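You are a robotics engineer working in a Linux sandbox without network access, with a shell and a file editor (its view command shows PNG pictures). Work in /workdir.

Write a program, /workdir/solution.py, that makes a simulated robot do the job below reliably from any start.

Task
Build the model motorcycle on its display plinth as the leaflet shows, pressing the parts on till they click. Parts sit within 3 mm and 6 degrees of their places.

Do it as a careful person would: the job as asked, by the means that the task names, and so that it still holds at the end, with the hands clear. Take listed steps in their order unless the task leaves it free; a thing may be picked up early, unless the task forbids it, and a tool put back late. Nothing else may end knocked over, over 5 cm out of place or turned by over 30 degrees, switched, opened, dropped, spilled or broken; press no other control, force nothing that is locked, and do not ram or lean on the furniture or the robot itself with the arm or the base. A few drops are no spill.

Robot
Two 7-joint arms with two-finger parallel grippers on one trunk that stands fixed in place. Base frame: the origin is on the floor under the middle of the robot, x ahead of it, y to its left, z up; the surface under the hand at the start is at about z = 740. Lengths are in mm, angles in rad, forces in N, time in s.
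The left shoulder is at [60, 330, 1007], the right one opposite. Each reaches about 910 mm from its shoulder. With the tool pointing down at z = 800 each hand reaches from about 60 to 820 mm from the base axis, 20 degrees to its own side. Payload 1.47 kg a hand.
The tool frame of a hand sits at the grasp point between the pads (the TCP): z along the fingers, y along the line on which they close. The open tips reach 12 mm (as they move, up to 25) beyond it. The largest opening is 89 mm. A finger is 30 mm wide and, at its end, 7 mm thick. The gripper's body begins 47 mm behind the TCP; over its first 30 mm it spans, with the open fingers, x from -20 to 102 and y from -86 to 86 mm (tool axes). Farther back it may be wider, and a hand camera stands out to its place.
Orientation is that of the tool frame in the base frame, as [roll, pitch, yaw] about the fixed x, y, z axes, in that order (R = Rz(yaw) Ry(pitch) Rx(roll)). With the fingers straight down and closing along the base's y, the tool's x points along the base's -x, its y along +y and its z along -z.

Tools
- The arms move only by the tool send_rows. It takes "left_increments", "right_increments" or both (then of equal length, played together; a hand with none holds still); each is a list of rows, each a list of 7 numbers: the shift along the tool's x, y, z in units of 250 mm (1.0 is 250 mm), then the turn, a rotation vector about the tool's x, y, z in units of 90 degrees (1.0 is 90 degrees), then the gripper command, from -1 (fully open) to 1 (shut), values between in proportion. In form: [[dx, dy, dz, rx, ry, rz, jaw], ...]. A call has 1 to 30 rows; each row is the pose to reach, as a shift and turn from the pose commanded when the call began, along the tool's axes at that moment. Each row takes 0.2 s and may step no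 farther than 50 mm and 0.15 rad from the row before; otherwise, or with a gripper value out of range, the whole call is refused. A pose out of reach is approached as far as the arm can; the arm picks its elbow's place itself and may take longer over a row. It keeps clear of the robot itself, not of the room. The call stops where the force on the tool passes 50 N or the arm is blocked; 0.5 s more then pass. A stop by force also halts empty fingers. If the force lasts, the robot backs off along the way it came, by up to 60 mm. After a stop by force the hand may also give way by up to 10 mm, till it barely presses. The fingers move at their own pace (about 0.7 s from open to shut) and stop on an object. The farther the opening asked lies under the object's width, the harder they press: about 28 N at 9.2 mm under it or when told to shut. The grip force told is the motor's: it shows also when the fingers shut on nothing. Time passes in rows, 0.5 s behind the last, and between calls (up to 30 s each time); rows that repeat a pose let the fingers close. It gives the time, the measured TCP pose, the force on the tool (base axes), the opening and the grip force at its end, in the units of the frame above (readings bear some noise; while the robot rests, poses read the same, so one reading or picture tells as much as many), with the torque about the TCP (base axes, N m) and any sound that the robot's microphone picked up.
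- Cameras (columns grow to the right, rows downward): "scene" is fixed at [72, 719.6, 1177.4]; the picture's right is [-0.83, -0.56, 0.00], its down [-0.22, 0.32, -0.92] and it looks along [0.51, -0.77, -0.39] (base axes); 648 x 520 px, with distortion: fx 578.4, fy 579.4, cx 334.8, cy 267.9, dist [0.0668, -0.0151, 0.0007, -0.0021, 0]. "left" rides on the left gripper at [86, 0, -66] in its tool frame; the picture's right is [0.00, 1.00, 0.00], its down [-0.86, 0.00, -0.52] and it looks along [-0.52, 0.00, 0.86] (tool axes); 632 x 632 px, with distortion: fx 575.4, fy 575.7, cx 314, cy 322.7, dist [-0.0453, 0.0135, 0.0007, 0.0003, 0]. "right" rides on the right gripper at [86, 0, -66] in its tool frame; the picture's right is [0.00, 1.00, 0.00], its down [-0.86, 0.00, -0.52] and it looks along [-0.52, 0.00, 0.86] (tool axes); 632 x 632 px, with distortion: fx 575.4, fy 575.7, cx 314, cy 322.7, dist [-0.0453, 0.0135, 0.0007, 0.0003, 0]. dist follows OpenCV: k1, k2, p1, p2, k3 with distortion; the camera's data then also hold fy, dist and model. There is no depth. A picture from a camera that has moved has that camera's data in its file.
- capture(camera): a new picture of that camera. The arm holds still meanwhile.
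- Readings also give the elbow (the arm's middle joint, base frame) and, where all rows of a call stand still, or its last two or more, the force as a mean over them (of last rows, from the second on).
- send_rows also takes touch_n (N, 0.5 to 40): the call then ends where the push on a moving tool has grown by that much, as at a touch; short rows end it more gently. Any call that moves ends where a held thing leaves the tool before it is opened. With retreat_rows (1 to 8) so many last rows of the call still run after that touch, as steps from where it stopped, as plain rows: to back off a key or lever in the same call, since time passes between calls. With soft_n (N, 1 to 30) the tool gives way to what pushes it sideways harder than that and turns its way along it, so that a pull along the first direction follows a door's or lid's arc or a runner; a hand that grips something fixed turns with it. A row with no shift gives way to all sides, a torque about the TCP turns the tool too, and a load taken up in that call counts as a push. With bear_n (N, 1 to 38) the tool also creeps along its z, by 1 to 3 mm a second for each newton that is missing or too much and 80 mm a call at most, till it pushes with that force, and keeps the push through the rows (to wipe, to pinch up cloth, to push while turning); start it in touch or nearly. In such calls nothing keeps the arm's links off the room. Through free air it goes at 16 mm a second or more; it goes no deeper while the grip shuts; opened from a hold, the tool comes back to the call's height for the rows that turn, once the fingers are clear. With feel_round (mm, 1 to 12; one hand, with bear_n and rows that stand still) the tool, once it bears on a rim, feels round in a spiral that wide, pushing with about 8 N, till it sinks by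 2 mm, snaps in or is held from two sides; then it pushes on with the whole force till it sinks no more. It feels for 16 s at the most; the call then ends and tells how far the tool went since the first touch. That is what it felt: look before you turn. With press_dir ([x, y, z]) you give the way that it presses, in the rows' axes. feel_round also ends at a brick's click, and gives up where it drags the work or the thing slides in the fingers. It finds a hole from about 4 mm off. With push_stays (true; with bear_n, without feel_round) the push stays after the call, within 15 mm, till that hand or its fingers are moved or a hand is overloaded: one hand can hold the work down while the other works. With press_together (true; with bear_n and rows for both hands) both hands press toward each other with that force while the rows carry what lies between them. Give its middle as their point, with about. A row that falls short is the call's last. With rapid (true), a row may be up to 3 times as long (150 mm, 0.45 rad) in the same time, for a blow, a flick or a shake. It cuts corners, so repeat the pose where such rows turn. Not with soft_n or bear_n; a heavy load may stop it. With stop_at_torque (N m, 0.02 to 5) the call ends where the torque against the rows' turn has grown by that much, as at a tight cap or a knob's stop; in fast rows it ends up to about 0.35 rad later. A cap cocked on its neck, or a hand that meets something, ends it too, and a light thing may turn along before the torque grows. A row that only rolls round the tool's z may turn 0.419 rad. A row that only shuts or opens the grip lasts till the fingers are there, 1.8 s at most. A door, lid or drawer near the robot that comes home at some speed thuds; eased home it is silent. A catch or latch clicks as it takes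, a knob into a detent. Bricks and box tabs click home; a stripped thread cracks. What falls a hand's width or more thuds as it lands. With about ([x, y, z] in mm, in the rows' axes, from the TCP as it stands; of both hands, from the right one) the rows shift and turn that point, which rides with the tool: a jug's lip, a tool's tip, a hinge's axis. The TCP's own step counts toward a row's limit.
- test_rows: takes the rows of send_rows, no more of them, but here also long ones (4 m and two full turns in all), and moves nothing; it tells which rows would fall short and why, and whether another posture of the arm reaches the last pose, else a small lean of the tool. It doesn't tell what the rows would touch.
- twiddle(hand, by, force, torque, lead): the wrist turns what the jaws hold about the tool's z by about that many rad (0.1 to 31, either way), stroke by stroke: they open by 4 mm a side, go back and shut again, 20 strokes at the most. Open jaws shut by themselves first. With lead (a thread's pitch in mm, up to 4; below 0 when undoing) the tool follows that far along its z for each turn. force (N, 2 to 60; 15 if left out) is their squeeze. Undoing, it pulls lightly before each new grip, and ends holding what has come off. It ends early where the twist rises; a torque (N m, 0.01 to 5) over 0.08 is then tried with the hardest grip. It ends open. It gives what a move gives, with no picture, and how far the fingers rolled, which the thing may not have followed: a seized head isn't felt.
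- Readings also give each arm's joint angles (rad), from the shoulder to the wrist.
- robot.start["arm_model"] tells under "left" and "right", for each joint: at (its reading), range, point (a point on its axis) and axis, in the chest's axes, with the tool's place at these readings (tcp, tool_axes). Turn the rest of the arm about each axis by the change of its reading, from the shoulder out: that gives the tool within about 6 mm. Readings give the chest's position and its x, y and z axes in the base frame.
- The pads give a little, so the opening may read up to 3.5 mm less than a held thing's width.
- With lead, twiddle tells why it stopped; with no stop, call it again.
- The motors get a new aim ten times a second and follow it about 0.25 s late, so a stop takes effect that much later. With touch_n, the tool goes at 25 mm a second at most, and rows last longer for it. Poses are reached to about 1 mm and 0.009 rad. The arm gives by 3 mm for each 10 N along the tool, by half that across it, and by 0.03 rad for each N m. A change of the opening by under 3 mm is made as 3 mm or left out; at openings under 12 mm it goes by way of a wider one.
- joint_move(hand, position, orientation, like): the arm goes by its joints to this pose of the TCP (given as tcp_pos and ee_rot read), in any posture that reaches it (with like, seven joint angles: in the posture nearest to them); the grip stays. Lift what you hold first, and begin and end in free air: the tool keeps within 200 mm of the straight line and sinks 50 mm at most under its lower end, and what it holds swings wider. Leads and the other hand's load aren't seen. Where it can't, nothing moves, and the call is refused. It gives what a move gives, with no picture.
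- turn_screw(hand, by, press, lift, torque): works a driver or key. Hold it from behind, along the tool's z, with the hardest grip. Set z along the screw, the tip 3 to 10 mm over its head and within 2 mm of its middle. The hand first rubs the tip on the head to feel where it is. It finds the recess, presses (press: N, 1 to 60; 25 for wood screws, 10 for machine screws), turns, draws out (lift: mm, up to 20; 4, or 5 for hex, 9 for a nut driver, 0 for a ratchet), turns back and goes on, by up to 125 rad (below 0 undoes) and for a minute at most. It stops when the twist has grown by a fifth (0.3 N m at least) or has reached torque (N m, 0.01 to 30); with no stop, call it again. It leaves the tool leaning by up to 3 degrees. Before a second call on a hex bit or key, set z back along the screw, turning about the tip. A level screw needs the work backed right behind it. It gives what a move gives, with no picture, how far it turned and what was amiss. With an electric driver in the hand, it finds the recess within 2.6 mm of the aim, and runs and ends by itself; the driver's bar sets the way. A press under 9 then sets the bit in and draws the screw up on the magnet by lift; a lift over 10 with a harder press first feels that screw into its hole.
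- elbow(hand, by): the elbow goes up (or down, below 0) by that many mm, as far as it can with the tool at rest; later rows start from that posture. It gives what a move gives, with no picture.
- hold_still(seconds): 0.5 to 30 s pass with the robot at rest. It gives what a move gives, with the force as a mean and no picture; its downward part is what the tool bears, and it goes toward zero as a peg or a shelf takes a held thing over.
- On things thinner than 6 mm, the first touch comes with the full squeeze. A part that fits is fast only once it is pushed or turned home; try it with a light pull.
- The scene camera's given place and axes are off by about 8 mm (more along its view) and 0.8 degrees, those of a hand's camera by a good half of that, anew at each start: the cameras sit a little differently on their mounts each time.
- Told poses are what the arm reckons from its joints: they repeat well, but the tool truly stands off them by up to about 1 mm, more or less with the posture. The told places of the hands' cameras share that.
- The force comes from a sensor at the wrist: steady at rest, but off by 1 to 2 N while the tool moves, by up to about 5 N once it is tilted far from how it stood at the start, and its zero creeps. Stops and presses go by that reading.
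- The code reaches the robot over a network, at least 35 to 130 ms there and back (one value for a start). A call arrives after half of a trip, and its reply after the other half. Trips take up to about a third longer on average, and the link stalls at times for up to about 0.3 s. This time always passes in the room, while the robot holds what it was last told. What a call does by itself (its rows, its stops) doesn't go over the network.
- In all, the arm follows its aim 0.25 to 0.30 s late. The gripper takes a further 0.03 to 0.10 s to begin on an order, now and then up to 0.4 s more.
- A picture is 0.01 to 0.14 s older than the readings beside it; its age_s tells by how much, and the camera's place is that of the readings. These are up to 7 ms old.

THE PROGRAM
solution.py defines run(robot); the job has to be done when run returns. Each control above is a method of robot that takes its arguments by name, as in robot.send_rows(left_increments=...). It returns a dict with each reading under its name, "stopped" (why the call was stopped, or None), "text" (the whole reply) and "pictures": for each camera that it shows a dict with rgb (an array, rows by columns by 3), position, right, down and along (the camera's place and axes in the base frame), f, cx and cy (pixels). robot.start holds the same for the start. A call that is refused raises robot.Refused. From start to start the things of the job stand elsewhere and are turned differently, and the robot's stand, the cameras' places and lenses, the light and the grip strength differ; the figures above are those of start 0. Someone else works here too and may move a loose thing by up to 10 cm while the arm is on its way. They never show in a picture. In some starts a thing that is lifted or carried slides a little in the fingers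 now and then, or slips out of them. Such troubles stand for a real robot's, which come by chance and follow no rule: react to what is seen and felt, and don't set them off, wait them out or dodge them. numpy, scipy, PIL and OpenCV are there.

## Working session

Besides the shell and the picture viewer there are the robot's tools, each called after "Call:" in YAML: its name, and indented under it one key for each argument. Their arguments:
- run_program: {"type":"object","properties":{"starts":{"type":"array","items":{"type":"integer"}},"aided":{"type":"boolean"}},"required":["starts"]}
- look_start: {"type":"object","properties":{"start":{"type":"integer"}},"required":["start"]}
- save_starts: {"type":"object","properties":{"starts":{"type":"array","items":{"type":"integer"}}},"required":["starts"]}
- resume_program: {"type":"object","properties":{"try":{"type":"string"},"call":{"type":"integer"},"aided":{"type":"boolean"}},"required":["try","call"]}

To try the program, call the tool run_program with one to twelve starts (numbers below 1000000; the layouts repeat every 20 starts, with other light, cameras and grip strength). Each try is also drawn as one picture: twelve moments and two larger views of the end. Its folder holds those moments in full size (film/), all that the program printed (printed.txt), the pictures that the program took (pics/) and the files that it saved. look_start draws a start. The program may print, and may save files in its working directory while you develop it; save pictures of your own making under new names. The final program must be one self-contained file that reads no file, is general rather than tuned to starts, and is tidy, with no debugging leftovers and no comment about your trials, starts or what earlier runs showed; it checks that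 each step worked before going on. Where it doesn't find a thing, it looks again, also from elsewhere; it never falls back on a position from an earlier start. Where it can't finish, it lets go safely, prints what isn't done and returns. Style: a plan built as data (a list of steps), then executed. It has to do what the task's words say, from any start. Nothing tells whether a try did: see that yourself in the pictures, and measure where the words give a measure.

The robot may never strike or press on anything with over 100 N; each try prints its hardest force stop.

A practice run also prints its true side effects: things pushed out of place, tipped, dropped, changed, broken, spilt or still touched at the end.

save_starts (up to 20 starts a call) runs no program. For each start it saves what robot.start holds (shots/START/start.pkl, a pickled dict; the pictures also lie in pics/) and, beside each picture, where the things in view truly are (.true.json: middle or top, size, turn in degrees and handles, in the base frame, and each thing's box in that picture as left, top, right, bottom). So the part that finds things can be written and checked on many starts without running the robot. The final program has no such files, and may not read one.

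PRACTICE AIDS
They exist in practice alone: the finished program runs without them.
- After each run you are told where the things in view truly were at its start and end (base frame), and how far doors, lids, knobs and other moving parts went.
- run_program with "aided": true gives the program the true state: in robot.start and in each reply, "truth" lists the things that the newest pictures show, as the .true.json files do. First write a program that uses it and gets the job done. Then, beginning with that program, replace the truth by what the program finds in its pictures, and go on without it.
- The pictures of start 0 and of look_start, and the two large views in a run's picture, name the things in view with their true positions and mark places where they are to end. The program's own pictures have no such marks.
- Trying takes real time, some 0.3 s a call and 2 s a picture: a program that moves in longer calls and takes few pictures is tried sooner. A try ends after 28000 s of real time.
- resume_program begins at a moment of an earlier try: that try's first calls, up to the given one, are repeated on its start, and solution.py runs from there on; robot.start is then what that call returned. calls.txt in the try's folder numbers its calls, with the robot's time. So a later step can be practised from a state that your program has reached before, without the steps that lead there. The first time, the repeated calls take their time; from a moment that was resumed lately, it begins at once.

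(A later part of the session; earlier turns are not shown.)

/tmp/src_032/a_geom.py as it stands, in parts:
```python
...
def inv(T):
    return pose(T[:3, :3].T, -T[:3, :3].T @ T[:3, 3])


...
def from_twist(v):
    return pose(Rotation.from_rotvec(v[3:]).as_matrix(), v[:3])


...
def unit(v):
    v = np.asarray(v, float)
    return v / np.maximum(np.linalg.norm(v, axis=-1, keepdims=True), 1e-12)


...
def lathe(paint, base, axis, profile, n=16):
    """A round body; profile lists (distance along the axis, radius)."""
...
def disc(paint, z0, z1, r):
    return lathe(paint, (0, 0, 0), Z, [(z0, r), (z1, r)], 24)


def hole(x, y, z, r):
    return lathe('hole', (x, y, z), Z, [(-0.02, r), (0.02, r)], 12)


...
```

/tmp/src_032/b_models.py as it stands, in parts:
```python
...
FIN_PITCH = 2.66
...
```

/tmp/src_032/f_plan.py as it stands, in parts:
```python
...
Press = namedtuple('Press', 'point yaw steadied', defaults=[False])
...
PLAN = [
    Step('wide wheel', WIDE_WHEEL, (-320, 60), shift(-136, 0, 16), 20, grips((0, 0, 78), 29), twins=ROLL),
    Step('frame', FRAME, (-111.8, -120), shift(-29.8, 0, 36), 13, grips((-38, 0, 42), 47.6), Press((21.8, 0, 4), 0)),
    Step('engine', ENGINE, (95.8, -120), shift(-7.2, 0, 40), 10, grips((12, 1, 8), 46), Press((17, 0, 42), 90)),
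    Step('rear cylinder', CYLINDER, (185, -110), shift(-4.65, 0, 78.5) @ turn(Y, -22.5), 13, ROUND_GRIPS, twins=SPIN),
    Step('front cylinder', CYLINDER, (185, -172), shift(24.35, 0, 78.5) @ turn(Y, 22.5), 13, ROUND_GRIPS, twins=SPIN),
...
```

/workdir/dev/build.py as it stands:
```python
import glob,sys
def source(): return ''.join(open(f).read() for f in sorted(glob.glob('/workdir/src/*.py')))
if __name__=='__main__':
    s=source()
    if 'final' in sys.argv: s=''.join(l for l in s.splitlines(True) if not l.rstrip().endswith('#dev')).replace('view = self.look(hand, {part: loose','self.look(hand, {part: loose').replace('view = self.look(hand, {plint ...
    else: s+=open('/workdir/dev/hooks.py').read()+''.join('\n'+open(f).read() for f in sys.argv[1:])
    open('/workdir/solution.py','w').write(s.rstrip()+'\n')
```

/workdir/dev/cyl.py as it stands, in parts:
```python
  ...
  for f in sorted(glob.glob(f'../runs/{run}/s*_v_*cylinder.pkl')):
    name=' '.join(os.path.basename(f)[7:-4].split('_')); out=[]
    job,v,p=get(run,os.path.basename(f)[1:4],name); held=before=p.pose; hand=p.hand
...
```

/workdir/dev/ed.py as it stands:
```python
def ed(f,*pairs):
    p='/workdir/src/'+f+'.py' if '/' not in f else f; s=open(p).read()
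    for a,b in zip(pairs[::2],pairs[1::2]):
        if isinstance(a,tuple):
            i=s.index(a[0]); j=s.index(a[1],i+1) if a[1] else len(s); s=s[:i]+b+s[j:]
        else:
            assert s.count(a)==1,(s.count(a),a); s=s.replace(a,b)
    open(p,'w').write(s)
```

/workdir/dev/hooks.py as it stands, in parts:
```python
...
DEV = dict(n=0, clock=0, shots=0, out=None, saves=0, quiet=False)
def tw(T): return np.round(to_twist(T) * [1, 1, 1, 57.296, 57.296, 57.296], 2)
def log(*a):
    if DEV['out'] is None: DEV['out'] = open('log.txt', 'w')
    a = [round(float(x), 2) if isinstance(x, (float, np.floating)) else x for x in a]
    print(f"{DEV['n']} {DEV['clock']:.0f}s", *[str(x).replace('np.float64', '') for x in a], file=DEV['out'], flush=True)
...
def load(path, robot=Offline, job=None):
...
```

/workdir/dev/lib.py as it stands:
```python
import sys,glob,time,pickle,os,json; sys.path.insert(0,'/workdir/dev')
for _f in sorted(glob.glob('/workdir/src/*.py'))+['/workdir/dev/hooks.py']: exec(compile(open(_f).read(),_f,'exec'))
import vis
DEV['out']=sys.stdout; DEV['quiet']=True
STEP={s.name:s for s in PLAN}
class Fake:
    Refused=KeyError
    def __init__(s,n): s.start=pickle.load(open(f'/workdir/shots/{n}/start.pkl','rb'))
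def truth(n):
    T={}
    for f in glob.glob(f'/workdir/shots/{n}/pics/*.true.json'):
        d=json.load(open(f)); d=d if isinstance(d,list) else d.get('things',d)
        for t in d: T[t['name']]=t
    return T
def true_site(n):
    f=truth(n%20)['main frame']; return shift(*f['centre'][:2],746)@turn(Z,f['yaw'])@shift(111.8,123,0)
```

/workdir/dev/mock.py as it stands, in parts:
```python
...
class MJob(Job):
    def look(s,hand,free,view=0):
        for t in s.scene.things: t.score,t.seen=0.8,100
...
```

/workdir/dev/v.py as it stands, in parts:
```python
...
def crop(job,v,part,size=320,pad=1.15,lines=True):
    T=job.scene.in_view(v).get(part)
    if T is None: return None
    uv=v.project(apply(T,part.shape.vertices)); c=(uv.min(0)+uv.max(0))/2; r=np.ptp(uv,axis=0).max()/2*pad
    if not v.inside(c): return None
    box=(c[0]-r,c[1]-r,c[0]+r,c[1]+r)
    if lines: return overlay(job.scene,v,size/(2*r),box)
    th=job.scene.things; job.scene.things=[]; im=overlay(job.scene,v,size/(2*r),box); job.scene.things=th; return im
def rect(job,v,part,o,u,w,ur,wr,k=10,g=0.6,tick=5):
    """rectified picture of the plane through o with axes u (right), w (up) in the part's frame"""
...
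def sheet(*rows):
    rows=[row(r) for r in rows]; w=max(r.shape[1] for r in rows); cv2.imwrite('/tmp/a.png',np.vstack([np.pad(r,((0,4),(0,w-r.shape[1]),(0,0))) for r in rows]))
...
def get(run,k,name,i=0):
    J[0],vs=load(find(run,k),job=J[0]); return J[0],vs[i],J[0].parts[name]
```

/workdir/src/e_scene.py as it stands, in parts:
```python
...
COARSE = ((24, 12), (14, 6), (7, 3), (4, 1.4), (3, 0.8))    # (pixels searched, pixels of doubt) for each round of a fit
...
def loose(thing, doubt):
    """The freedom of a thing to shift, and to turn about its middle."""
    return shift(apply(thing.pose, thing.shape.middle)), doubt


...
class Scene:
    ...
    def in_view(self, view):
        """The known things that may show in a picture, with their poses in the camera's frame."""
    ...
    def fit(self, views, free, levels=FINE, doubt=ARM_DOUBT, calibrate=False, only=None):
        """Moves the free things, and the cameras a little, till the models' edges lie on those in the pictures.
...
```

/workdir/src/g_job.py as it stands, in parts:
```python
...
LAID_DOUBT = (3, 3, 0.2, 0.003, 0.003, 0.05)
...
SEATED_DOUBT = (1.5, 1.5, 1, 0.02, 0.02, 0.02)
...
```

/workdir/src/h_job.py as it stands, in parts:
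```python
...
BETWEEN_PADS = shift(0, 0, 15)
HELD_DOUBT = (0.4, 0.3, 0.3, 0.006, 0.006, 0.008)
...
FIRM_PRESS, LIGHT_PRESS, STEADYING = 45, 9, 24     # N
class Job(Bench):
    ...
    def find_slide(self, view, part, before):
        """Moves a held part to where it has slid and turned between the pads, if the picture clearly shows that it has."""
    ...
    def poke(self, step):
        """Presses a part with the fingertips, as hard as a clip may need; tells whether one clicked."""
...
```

View /tmp/a.png

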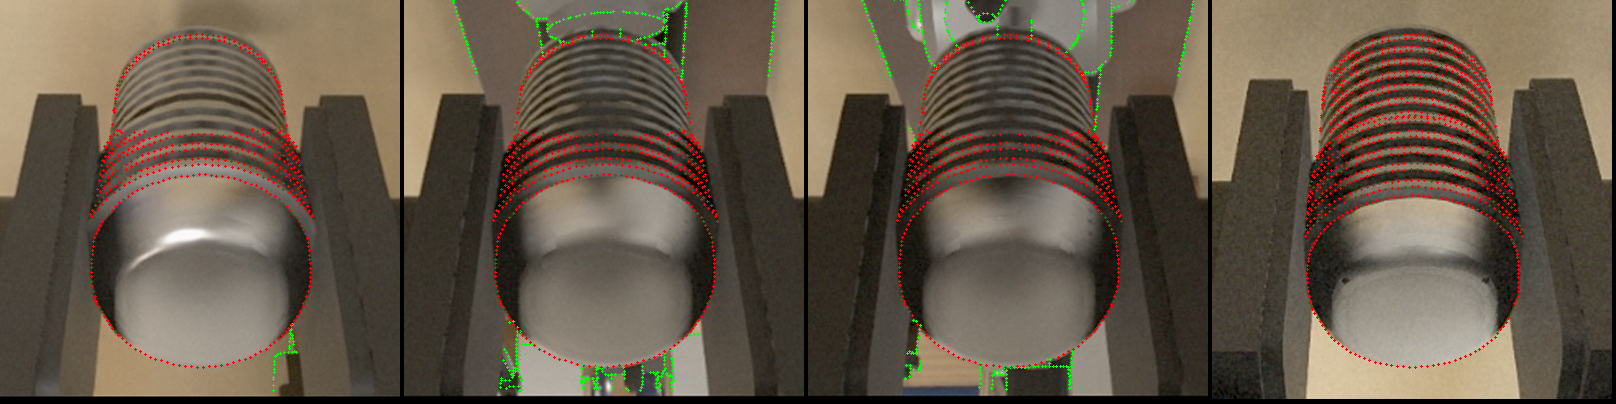

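```bash
cd /workdir/dev; cat > t.py <<'E'
from v import *
import glob
a=[];b=[]
for f in sorted(glob.glob('../runs/032_start79/s*_v_rear_cylinder_offered.pkl'))+sorted(glob.glob('../runs/032_start79/s*_v_found_rear*.pkl')):
    job,v,p=get('032_start79',os.path.basename(f)[1:4],'rear cylinder')
    eye=inv(job.scene.in_view(v)[p])[:3,3]; u=unit(np.cross(Z,eye))
    a.append(rect(job,v,p,(0,0,0),u,Z,(-17,17),(-8,44),10,0.5)); b.append(crop(job,v,p,340,1.1)); print(eye)
sheet(a,b)
E
python t.py
```

```text
[223.9   51.02 -32.77]
[164.37  27.72  24.57]
[ 56.12  -4.34 224.25]
[ 65.04  -3.05 167.98]
[-166.6    13.2    37.15]
```

View /tmp/a.png

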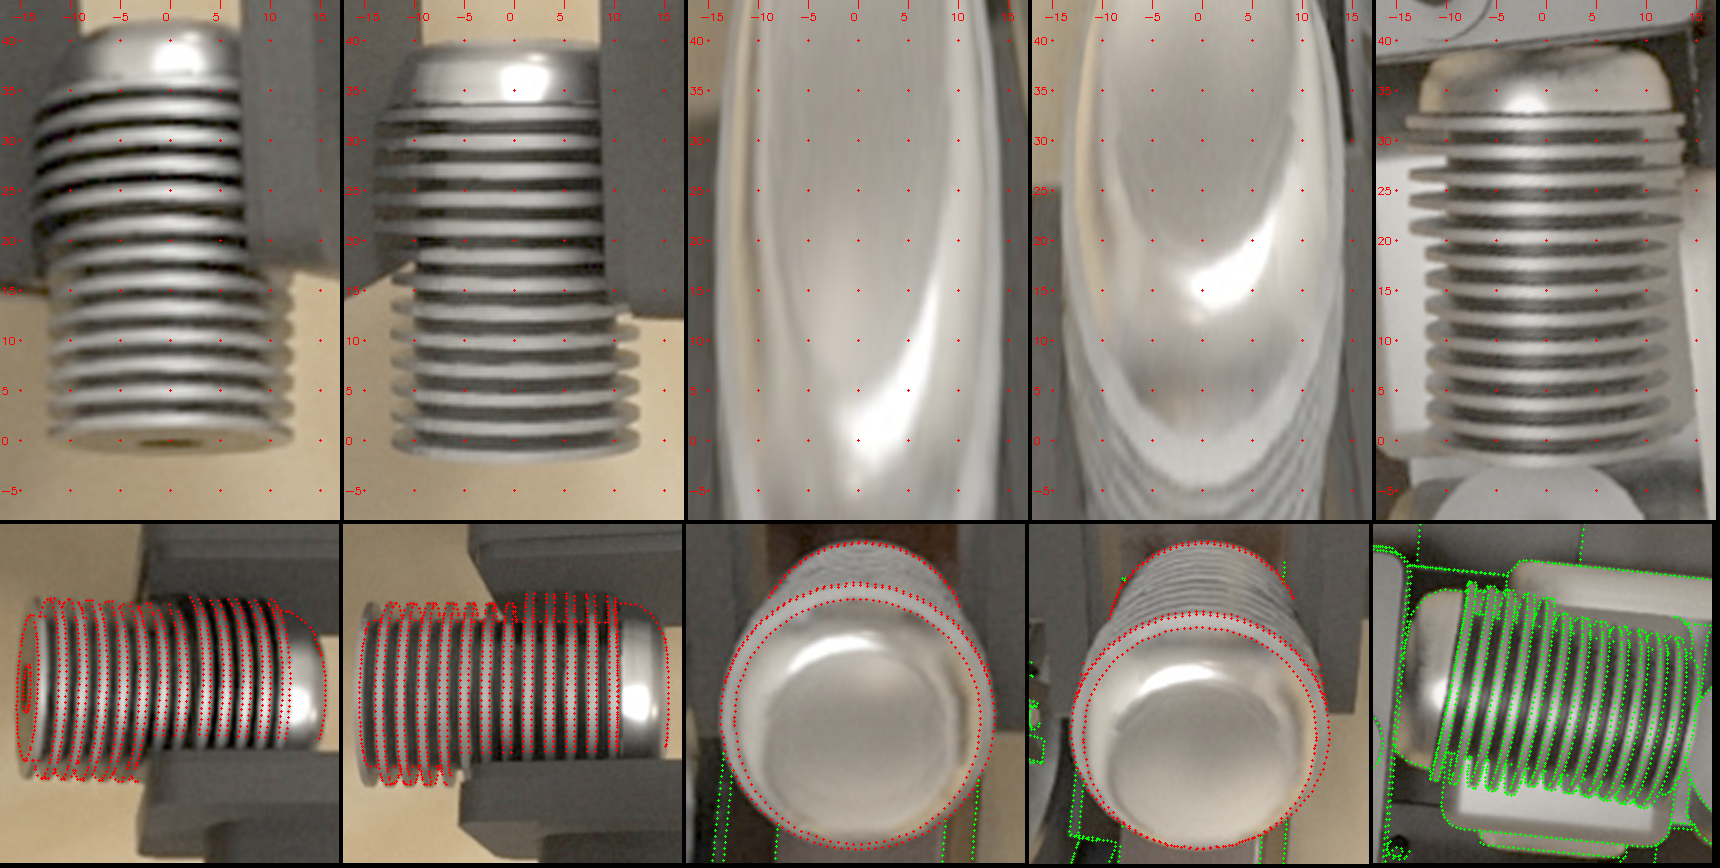

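```bash
cd /workdir/dev; python - <<'E'
from ed import ed
ed('b_models',("CYLINDER = (","EXHAUST = "),
"""CYLINDER = (disc('black', 0.5, 32.4, 9.8) + hole(0, 0, 0, 3.4) + disc('alloy', 0, 1, 12.2) + disc('alloy', 31.9, 32.9, 13.9)
            + [s for k in range(1, 12) for s in disc('fins', FIN_PITCH * k, 1 + FIN_PITCH * k, 12.2 if k < 8 else 13.9)]
            + lathe('chrome', (0, 0, 0), Z, [(32.9, 12.5), (36.2, 12.1), (38.2, 10.8), (39.7, 8)], 24))
""")
E
sed -i "s/    name=' '.join/    if 'found' in f: continue\n    name=' '.join/" cyl.py
(python cyl.py 032_start48 024_start40 > /tmp/m1.txt 2>&1 & python cyl.py 032_start65 024_start46 > /tmp/m2.txt 2>&1; wait); cat /tmp/m1.txt /tmp/m2.txt
cat > t.py <<'E'
from v import *
job,v,p=get('032_start79',24,'rear cylinder'); nominal=inv(from_twist(np.array([-20.39,1.87,23.05,0.24,7.6,-1.1])/[1,1,1,57.3,57.3,57.3]))@p.pose
for k in (24,28,29):
    job,v,p=get('032_start79',k,'rear cylinder'); p.pose=nominal
    job.scene.fit([v],{p:(BETWEEN_PADS, HELD_DOUBT)},COARSE[1:],doubt=np.zeros(6),only=[p])
    job.find_slide(v,p,nominal)
for run in ('032_start79','032_start65','024_start40'):
  for f in sorted(glob.glob(f'../runs/{run}/s*_v_*cylinder_[al]*.pkl')):
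    name=' '.join(os.path.basename(f)[7:-4].split('_')[:2]); job,v,p=get(run,os.path.basename(f)[1:4],name); s=p.score; was=p.pose
    if 'after' in f: p.pose=STEP[name].seat
    b=p.pose; job.look(v.hand,{p:loose(p,SEATED_DOUBT if 'after' in f else LAID_DOUBT)},v); print(os.path.basename(f),round(s,2),round(p.score,2),round(p.seen),tw(inv(b)@p.pose))
E
python t.py
```

```text
032_start48 024 0.86 0.93@30   | 0.84 0.85@30   | 0.83 0.78@30   | 0.82 0.84@8    | 0.80 0.95@8   
032_start48 025 0.85 0.86@27   | 0.83 0.78@24   | 0.82 0.79@4    | 0.81 0.87@4    | 0.80 0.98@4   
032_start48 026 0.85 0.84@3    | 0.84 0.74@3    | 0.83 0.85@5    | 0.82 0.94@5    | 0.80 1.06@5   
032_start48 030 0.86 0.95@26   | 0.84 0.84@26   | 0.83 0.76@26   | 0.82 0.83@7    | 0.80 0.94@7   
032_start48 031 0.88 0.90@23   | 0.87 0.81@23   | 0.86 0.82@3    | 0.86 0.90@3    | 0.85 1.00@3   
032_start48 032 0.87 0.85@23   | 0.85 0.72@23   | 0.84 0.79@6    | 0.83 0.87@6    | 0.82 0.97@6   
024_start40 029 0.79 0.74@8    | 0.79 0.74@8    | 0.79 0.74@8    | 0.79 0.74@8    | 0.79 0.74@8   
024_start40 030 0.83 0.98@2    | 0.83 0.98@2    | 0.83 0.98@2    | 0.83 0.98@2    | 0.83 0.99@2   
024_start40 031 0.83 0.89@2    | 0.83 0.89@2    | 0.83 0.89@2    | 0.83 0.89@2    | 0.83 0.89@2   
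024_start40 035 0.84 0.91@24   | 0.82 0.79@26   | 0.80 0.83@7    | 0.78 0.93@7    | 0.76 1.07@7   
024_start40 036 0.85 0.91@24   | 0.84 0.79@24   | 0.83 0.82@7    | 0.83 0.90@7    | 0.82 1.01@7   
024_start40 037 0.84 0.83@23   | 0.82 0.71@28   | 0.80 0.82@7    | 0.79 0.91@7    | 0.78 1.03@7   
032_start65 021 0.89 0.87@2    | 0.86 0.78@2    | 0.84 0.76@8    | 0.82 0.86@8    | 0.80 1.01@8   
032_start65 022 0.88 0.84@2    | 0.87 0.76@26   | 0.86 0.80@5    | 0.85 0.89@5    | 0.84 1.02@5   
032_start65 023 0.88 0.87@2    | 0.87 0.77@2    | 0.87 0.78@5    | 0.86 0.87@5    | 0.85 0.99@5   
032_start65 027 0.85 0.86@25   | 0.83 0.79@25   | 0.82 0.78@8    | 0.81 0.87@8    | 0.79 0.99@8   
032_start65 028 0.85 0.84@23   | 0.84 0.80@2    | 0.83 0.80@2    | 0.83 0.87@5    | 0.82 0.98@5   
032_start65 029 0.85 0.86@19   | 0.83 0.78@19   | 0.81 0.82@6    | 0.80 0.92@6    | 0.78 1.05@6   
024_start46 027 0.86 1.02@29   | 0.83 0.90@26   | 0.81 0.87@6    | 0.80 0.94@6    | 0.79 1.05@6   
024_start46 028 0.84 1.04@28   | 0.82 0.94@39   | 0.80 0.95@6    | 0.79 1.04@6    | 0.78 1.15@6   
024_start46 032 0.84 1.15@16   | 0.82 0.98@16   | 0.81 0.94@4    | 0.80 1.02@4    | 0.78 1.12@4   
024_start46 033 0.83 1.10@22   | 0.81 0.92@22   | 0.79 0.95@6    | 0.79 1.03@6    | 0.79 1.08@6   
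024_start46 037 0.86 1.03@28   | 0.84 0.88@28   | 0.83 0.85@6    | 0.82 0.92@6    | 0.81 1.01@6   
024_start46 038 0.88 0.98@24   | 0.88 0.85@24   | 0.87 0.84@2    | 0.87 0.90@2    | 0.86 0.98@2   
024_start46 039 0.87 0.94@23   | 0.85 0.79@23   | 0.84 0.86@7    | 0.84 0.93@7    | 0.83 1.02@7   
153 0s slid? 9.54 0.99 0.82 [-0.08  0.62 -0.15 -0.01 -0.2  -0.62]
171 0s slid? 8.28 1.04 0.79 [ -0.58   0.65  -0.78  -0.21 -11.18  -0.93]
175 0s slid? 8.42 1.0 0.78 [ -0.24   0.6   -1.12  -0.63 -12.16  -0.26]
s023_v_rear_cylinder_laid.pkl 0.66 0.66 276 [ 0.08 -0.06 -0.05 -0.04  0.01 -0.21]
s030_v_rear_cylinder_after.pkl 0.44 0.44 236 [-0.22  1.2  -0.42  0.7  -0.52  0.03]
s034_v_rear_cylinder_laid.pkl 0.92 0.84 336 [ 0.1  -0.06  0.27 -0.12 -0.05  0.  ]
s041_v_rear_cylinder_after.pkl 0.78 0.82 266 [ 1.9  -0.09  0.37  0.13 -3.18 -0.07]
s043_v_front_cylinder_laid.pkl 0.68 0.72 256 [ 0.07  0.07 -0.04  0.03  0.01  0.12]
s047_v_front_cylinder_after.pkl 0.77 0.8 234 [ 0.49 -0.07 -0.32 -0.26  0.16  0.03]
s020_v_rear_cylinder_laid.pkl 0.73 0.78 244 [-1.24 -0.11 -0.09  0.02  0.01  0.15]
s024_v_rear_cylinder_after.pkl 0.8 0.79 231 [ 0.42 -0.22  0.11 -0.15 -0.79 -0.1 ]
s026_v_front_cylinder_laid.pkl 0.64 0.72 241 [ 0.03  0.07 -0.02  0.01  0.09  0.09]
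s030_v_front_cylinder_after.pkl 0.7 0.77 248 [-2.33 -0.12  0.77  0.12  3.8   0.1 ]
s028_v_rear_cylinder_laid.pkl 0.83 0.78 236 [-0.14  0.23 -1.14  0.25  0.26  0.01]
s032_v_rear_cylinder_after.pkl 0.74 0.77 244 [ 0.81 -0.26 -0.11 -0.42 -1.62 -0.06]
s034_v_front_cylinder_laid.pkl 0.65 0.67 237 [ 0.21  0.04 -0.06 -0.02  0.03  0.04]
s038_v_front_cylinder_after.pkl 0.72 0.73 243 [ 0.55 -0.26 -0.23 -0.34  0.02 -0.01]
```

```bash
cd /workdir; for s in 48 65 67 69 79 62; do echo "== $s"; awk '/##### handlebar/{f=1} /##### right pannier/{f=0} f' runs/032_start$s/log.txt | grep -a "after\|touch\|push 45\|heard\|TROUBLE" | cut -d' ' -f3- | cut -c1-60 | sed 's/  */ /g; s/push 45//' | tr '\n' ' '; echo; done
```

```text
== 48
after [ 0.91 1.33 2.27 2.05 -2.55 -0.31] 0.74 plinth [-1. touch [-0.67 0.23 -2.03 0.11 -0.39 -0.03] touch [ 0.1 -0.27 -1.87 -0.13 -0.21 -0.08]   [ 0.48 -0.25 0.3 ] 0.0   [ 0.04 -0.61 4.6 ] 0.3   [ 1.25 -0.62 9.3 ] 0.4   [ 0.93 0.21 15.2 ] 0.6   [ 1.13 -0.81 18.9 ] 0.8   [ 0.76 -0.47 22.4 ] 0.9   [-0.51 0.95 26. ] 1.5   [ 0.39 -0.24 29.9 ] 1.9   [ 0.24 0.38 33. ] 2.0   [ 1.21 -1.12 37. ] 2.0  call send_rows {} {'heard': 'snap'}   [ 1.15 0.39 39.7 ] 2.5 
== 65
after [ 0.77 1.3 2.76 1.13 -2.49 -0.43] 0.72 plinth [ 0. touch [-0.57 0.24 -0.59 -0.09 -0.28 -0. ] touch [-0.19 -0.34 -3.15 0.08 0.35 0.3 ]   [ 0. 0.1 -0. ] 0.0   [0.52 0.4 5.1 ] 0.2   [ 0.84 1.11 12.3 ] 0.5   [ 1.05 1.11 18.4 ] 0.8   [ 0.56 1.33 21.9 ] 1.2   [ 0.37 1.44 26. ] 1.6   [ 1.19 2.03 30.39] 1.7   [ 1. 2.14 34.79] 1.9   [ 1.31 2.15 38.89] 2.0  call send_rows {} {'heard': 'snap'}   [ 4.7 1.19 43.99] 2.5 
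== 67
after [ 0.98 0.06 2.99 -0.14 -3.49 -0.88] 0.71 plinth [0.1 touch [-0.12 -0.03 -1.29 -0.2 0.03 -0.06] touch [-0.23 -0.27 -2.2 -0.14 0.15 0.18]   [ 0.01 0.1 -0.1 ] 0.0   [0.32 0.27 4.7 ] 0.6   [ 1.48 -0.22 10.5 ] 0.8   [ 0.1 0.17 15.9 ] 1.2   [-0.13 -0.12 19.6 ] 1.6   [ 1.15 -0.42 24.4 ] 1.7   [ 2. -1.09 29.4 ] 1.9   [ 1.06 -0.13 32.5 ] 2.2  call send_rows {} {'heard': 'snap'}   [ 3.89 -2.45 37.6 ] 2.7 
== 69
after [ 0.85 0.95 3.01 0.56 -2.88 -0.71] 0.68 plinth [-0. touch [-0. 0.27 -0.63 0.03 0.02 -0.13] touch [ 0.49 0.17 -1.24 0.15 -0.02 -0.01]   [-0.2 0.4 -0.1] 0.0   [ 0.48 -0.51 5.8 ] 0.4   [ 0.17 -0.32 12.2 ] 0.7   [ 0.44 -2.23 19. ] 1.4   [ 0.13 -2.64 24. ] 1.7   [ 0.72 -1.85 28.3 ] 1.9  call send_rows {} {'heard': 'snap'}   [ 2.41 -1.66 33. ] 2.4 
== 79
after [ 0.81 1.1 2.81 1.02 -2.81 -0.69] 0.66 plinth [-1. touch [-0.08 0.31 -1.82 -0.27 0.09 -0.01] touch [-0.4 -0.5 -2.2 0.05 0.04 0.06]   [-0.28 -0.22 -0.1 ] 0.0   [ 0.73 -0.24 6.1 ] 0.4   [ 1.22 -0.1 12.5 ] 0.6   [ 1.1 -1.02 19.2 ] 1.4   [ 1.93 -1.35 24.5 ] 1.6   [ 2.25 -1.52 29.7 ] 1.7   [ 2.36 -1.62 34.7 ] 2.1  call send_rows {} {'heard': 'snap'}   [ 3.78 -1.8 40.1 ] 2.7 
== 62
after [ 0.77 0.95 1.98 0.72 -2.25 0.02] 0.74 plinth [-0. touch [-0.48 0.2 -2.16 0.1 0.21 0.43] touch [ 0.79 -0.35 -1.56 -0.35 0.05 -0.06]   [ 0.21 -0.19 -0.1 ] 0.0   [ 1.33 -0.33 5.7 ] 0.6   [ 1. -1.36 11.9 ] 0.9  call send_rows {} {'heard': 'snap'}   [ 2.14 -1.8 18.79] 2.2 
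```

```bash
cd /workdir/dev; python - <<'E'
from ed import ed
ed('e_scene','FIN_WORTH = 0.2 ','FIN_WORTH = 0.25')
E
grep -a "after" ../runs/032_start65/log.txt | sed -n 14p; cat > x2.py <<'E'
def run(robot):
    import glob
    job,_=load(glob.glob('/workdir/runs/032_start65/s*_v_handlebar_after.pkl')[0],robot)
    DEV['out']=sys.stdout; DEV['quiet']=True
    step=next(s for s in PLAN if s.name=='handlebar'); job.parts['handlebar'].pose=step.seat
    press=job.press; job.press=lambda hand,down,*a: press(hand,unit(0.1*X-Z),*a)
    log(job.poke(step))
E
python build.py x2.py
```

```text
462 555s after [ 0.77  1.3   2.76  1.13 -2.49 -0.43] 0.72 plinth [ 0.09  1.74 -0.1 ]
```

Call:
resume_program:
  try: "032_start65"
  call: 462

```text
start 65: the program ran to its end; ended at 585 s after 20 calls; force stops 0; side effects: none; picture: runs/033_start65/film.png
truly, at the start (base frame, mm): wide wheel middle [632.0, 357.0, 799.0], turned -89.0 degrees; narrow wheel middle [642.0, -283.0, 799.0], turned -89.0 degrees; finned cylinder middle [470.0, -151.0, 765.0], turned -89.0 degrees; finned cylinder middle [408.0, -152.0, 765.0], turned -89.0 degrees; pillion pad middle [423.0, 314.0, 752.0], turned -89.0 degrees; leather pannier middle [359.0, 408.0, 764.0], turned -89.0 degrees; leather pannier middle [360.0, 313.0, 764.0], turned -89.0 degrees; main frame middle [453.0, 146.0, 796.0], turned -89.0 degrees; engine block middle [460.0, -61.0, 771.0], turned -89.0 degrees; twin exhaust middle [369.0, 124.0, 778.0], turned -89.0 degrees; frame backbone middle [497.0, -303.0, 785.0], turned -89.0 degrees; rear fender middle [517.0, 359.0, 776.0], turned -89.0 degrees; painted tank middle [374.0, -51.0, 760.0], turned -89.0 degrees; rider saddle middle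 [421.0, 413.0, 752.0], turned -89.0 degrees; front fork middle [570.0, -314.0, 807.0], turned -89.0 degrees; round headlamp middle [396.0, -237.0, 771.0], turned -89.0 degrees
truly, at the end (base frame, mm): wide wheel middle [577.0, 172.0, 815.0], turned -89.0 degrees; narrow wheel middle [581.0, -101.0, 815.0], turned -89.0 degrees; finned cylinder middle [579.0, 48.0, 843.0], turned -89.0 degrees; finned cylinder middle [579.0, 3.0, 843.0], turned -86.0 degrees; pillion pad middle [423.0, 313.0, 752.0], turned -89.0 degrees; leather pannier middle [359.0, 408.0, 764.0], turned -89.0 degrees; leather pannier middle [360.0, 313.0, 764.0], turned -89.0 degrees; main frame middle [575.0, 65.0, 832.0], turned -89.0 degrees; engine block middle [580.0, 44.0, 812.0], turned -89.0 degrees; twin exhaust middle [549.0, 78.0, 818.0], turned -89.0 degrees; frame backbone middle [579.0, 25.0, 886.0], turned -89.0 degrees; rear fender middle [577.0, 170.0, 853.0], turned -89.0 degrees; painted tank middle [579.0, 14.0, 898.0], turned -90.0 degrees; rider saddle middle [578.0, 102.0, 871.0], turned -89.0 degrees; front fork middle [580.0, -89.0, 865.0], turned -89.0 degrees; round headlamp middle [580.0, -77.0, 903.0], turned -88.0 degrees
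468 564s touch [ 0.23  0.26 -0.79 -0.2  -0.11 -0.12]
474 572s touch [-0.18 -0.03 -3.22  0.13 -0.14 -0.02]
475 574s steady [-0.44 -4.44 24.89]
475 574s    push 45 [-0.1 -0.1  0.1] 0.0
476 575s    push 45 [-0.58  0.72  5.  ] 0.22
477 576s    push 45 [-0.67  0.63 10.8 ] 0.44
478 577s    push 45 [ 0.06  1.53 16.5 ] 0.53
479 579s    push 45 [-0.73  2.15 20.3 ] 0.77
480 580s    call send_rows {} {'heard': 'snap'}
480 580s    push 45 [-0.92  2.06 24.3 ] 1.88
482 584s True
```

```bash
cd /workdir/dev; python - <<'E'
from ed import ed
ed('f_plan',"Press = namedtuple('Press', 'point yaw steadied', defaults=[False])","Press = namedtuple('Press', 'point yaw steadied ahead', defaults=[False, 0])",
"Press((0, 0, 23.8), 180, True)","Press((0, 0, 23.8), 180, True, 0.1)")
ed('h_job',"        self.press(hand, -Z, zero, FIRM_PRESS, step.press.steadied)\n",
"        ahead = step.press.ahead + (0, 0.1, -0.1)[self.parts[step.name].pokes % 3]\n        self.press(hand, unit(ahead * X - Z), zero, FIRM_PRESS, step.press.steadied)\n",
'''as hard as a clip may need; tells whether one clicked."""''','''as hard as a clip may need and at a new slant each time; tells whether one clicked."""''',
"""        part.pokes += 1
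        if not part.fast:
""","""        if not part.fast:
            part.pokes += 1
""")
E
grep -n "pokes" ../src/*.py; python mock.py 1 2>&1 | tail -4; python build.py
```

```text
../src/a_geom.py:254:        spokes = self.vertices[outer.vertices] - np.average([corners.mean(0) for corners in self.corners], 0, volumes)
../src/a_geom.py:256:        for down in sorted(outer.equations[:, :3], key=lambda down: (spokes @ down).max()):
../src/a_geom.py:258:            if ((spokes @ down).max() < (spokes @ rocked.T).max(0).min() + 0.15
../src/e_scene.py:17:        self.score = self.seen = self.misses = self.pokes = self.alarms = 0
../src/h_job.py:338:        leeway = (4.5, 9) if step.press and not part.pokes else (2.8, 9 if len(step.twins) > 2 else 6)
../src/h_job.py:375:        ahead = step.press.ahead + (0, 0.1, -0.1)[self.parts[step.name].pokes % 3]
../src/h_job.py:386:            part.pokes += 1
../src/h_job.py:405:                if not part.base or step.press and not part.fast and part.pokes < 3]
layout 1 [ 560.5  -114.95  -86.  ]
  time 380 cpu 22
```

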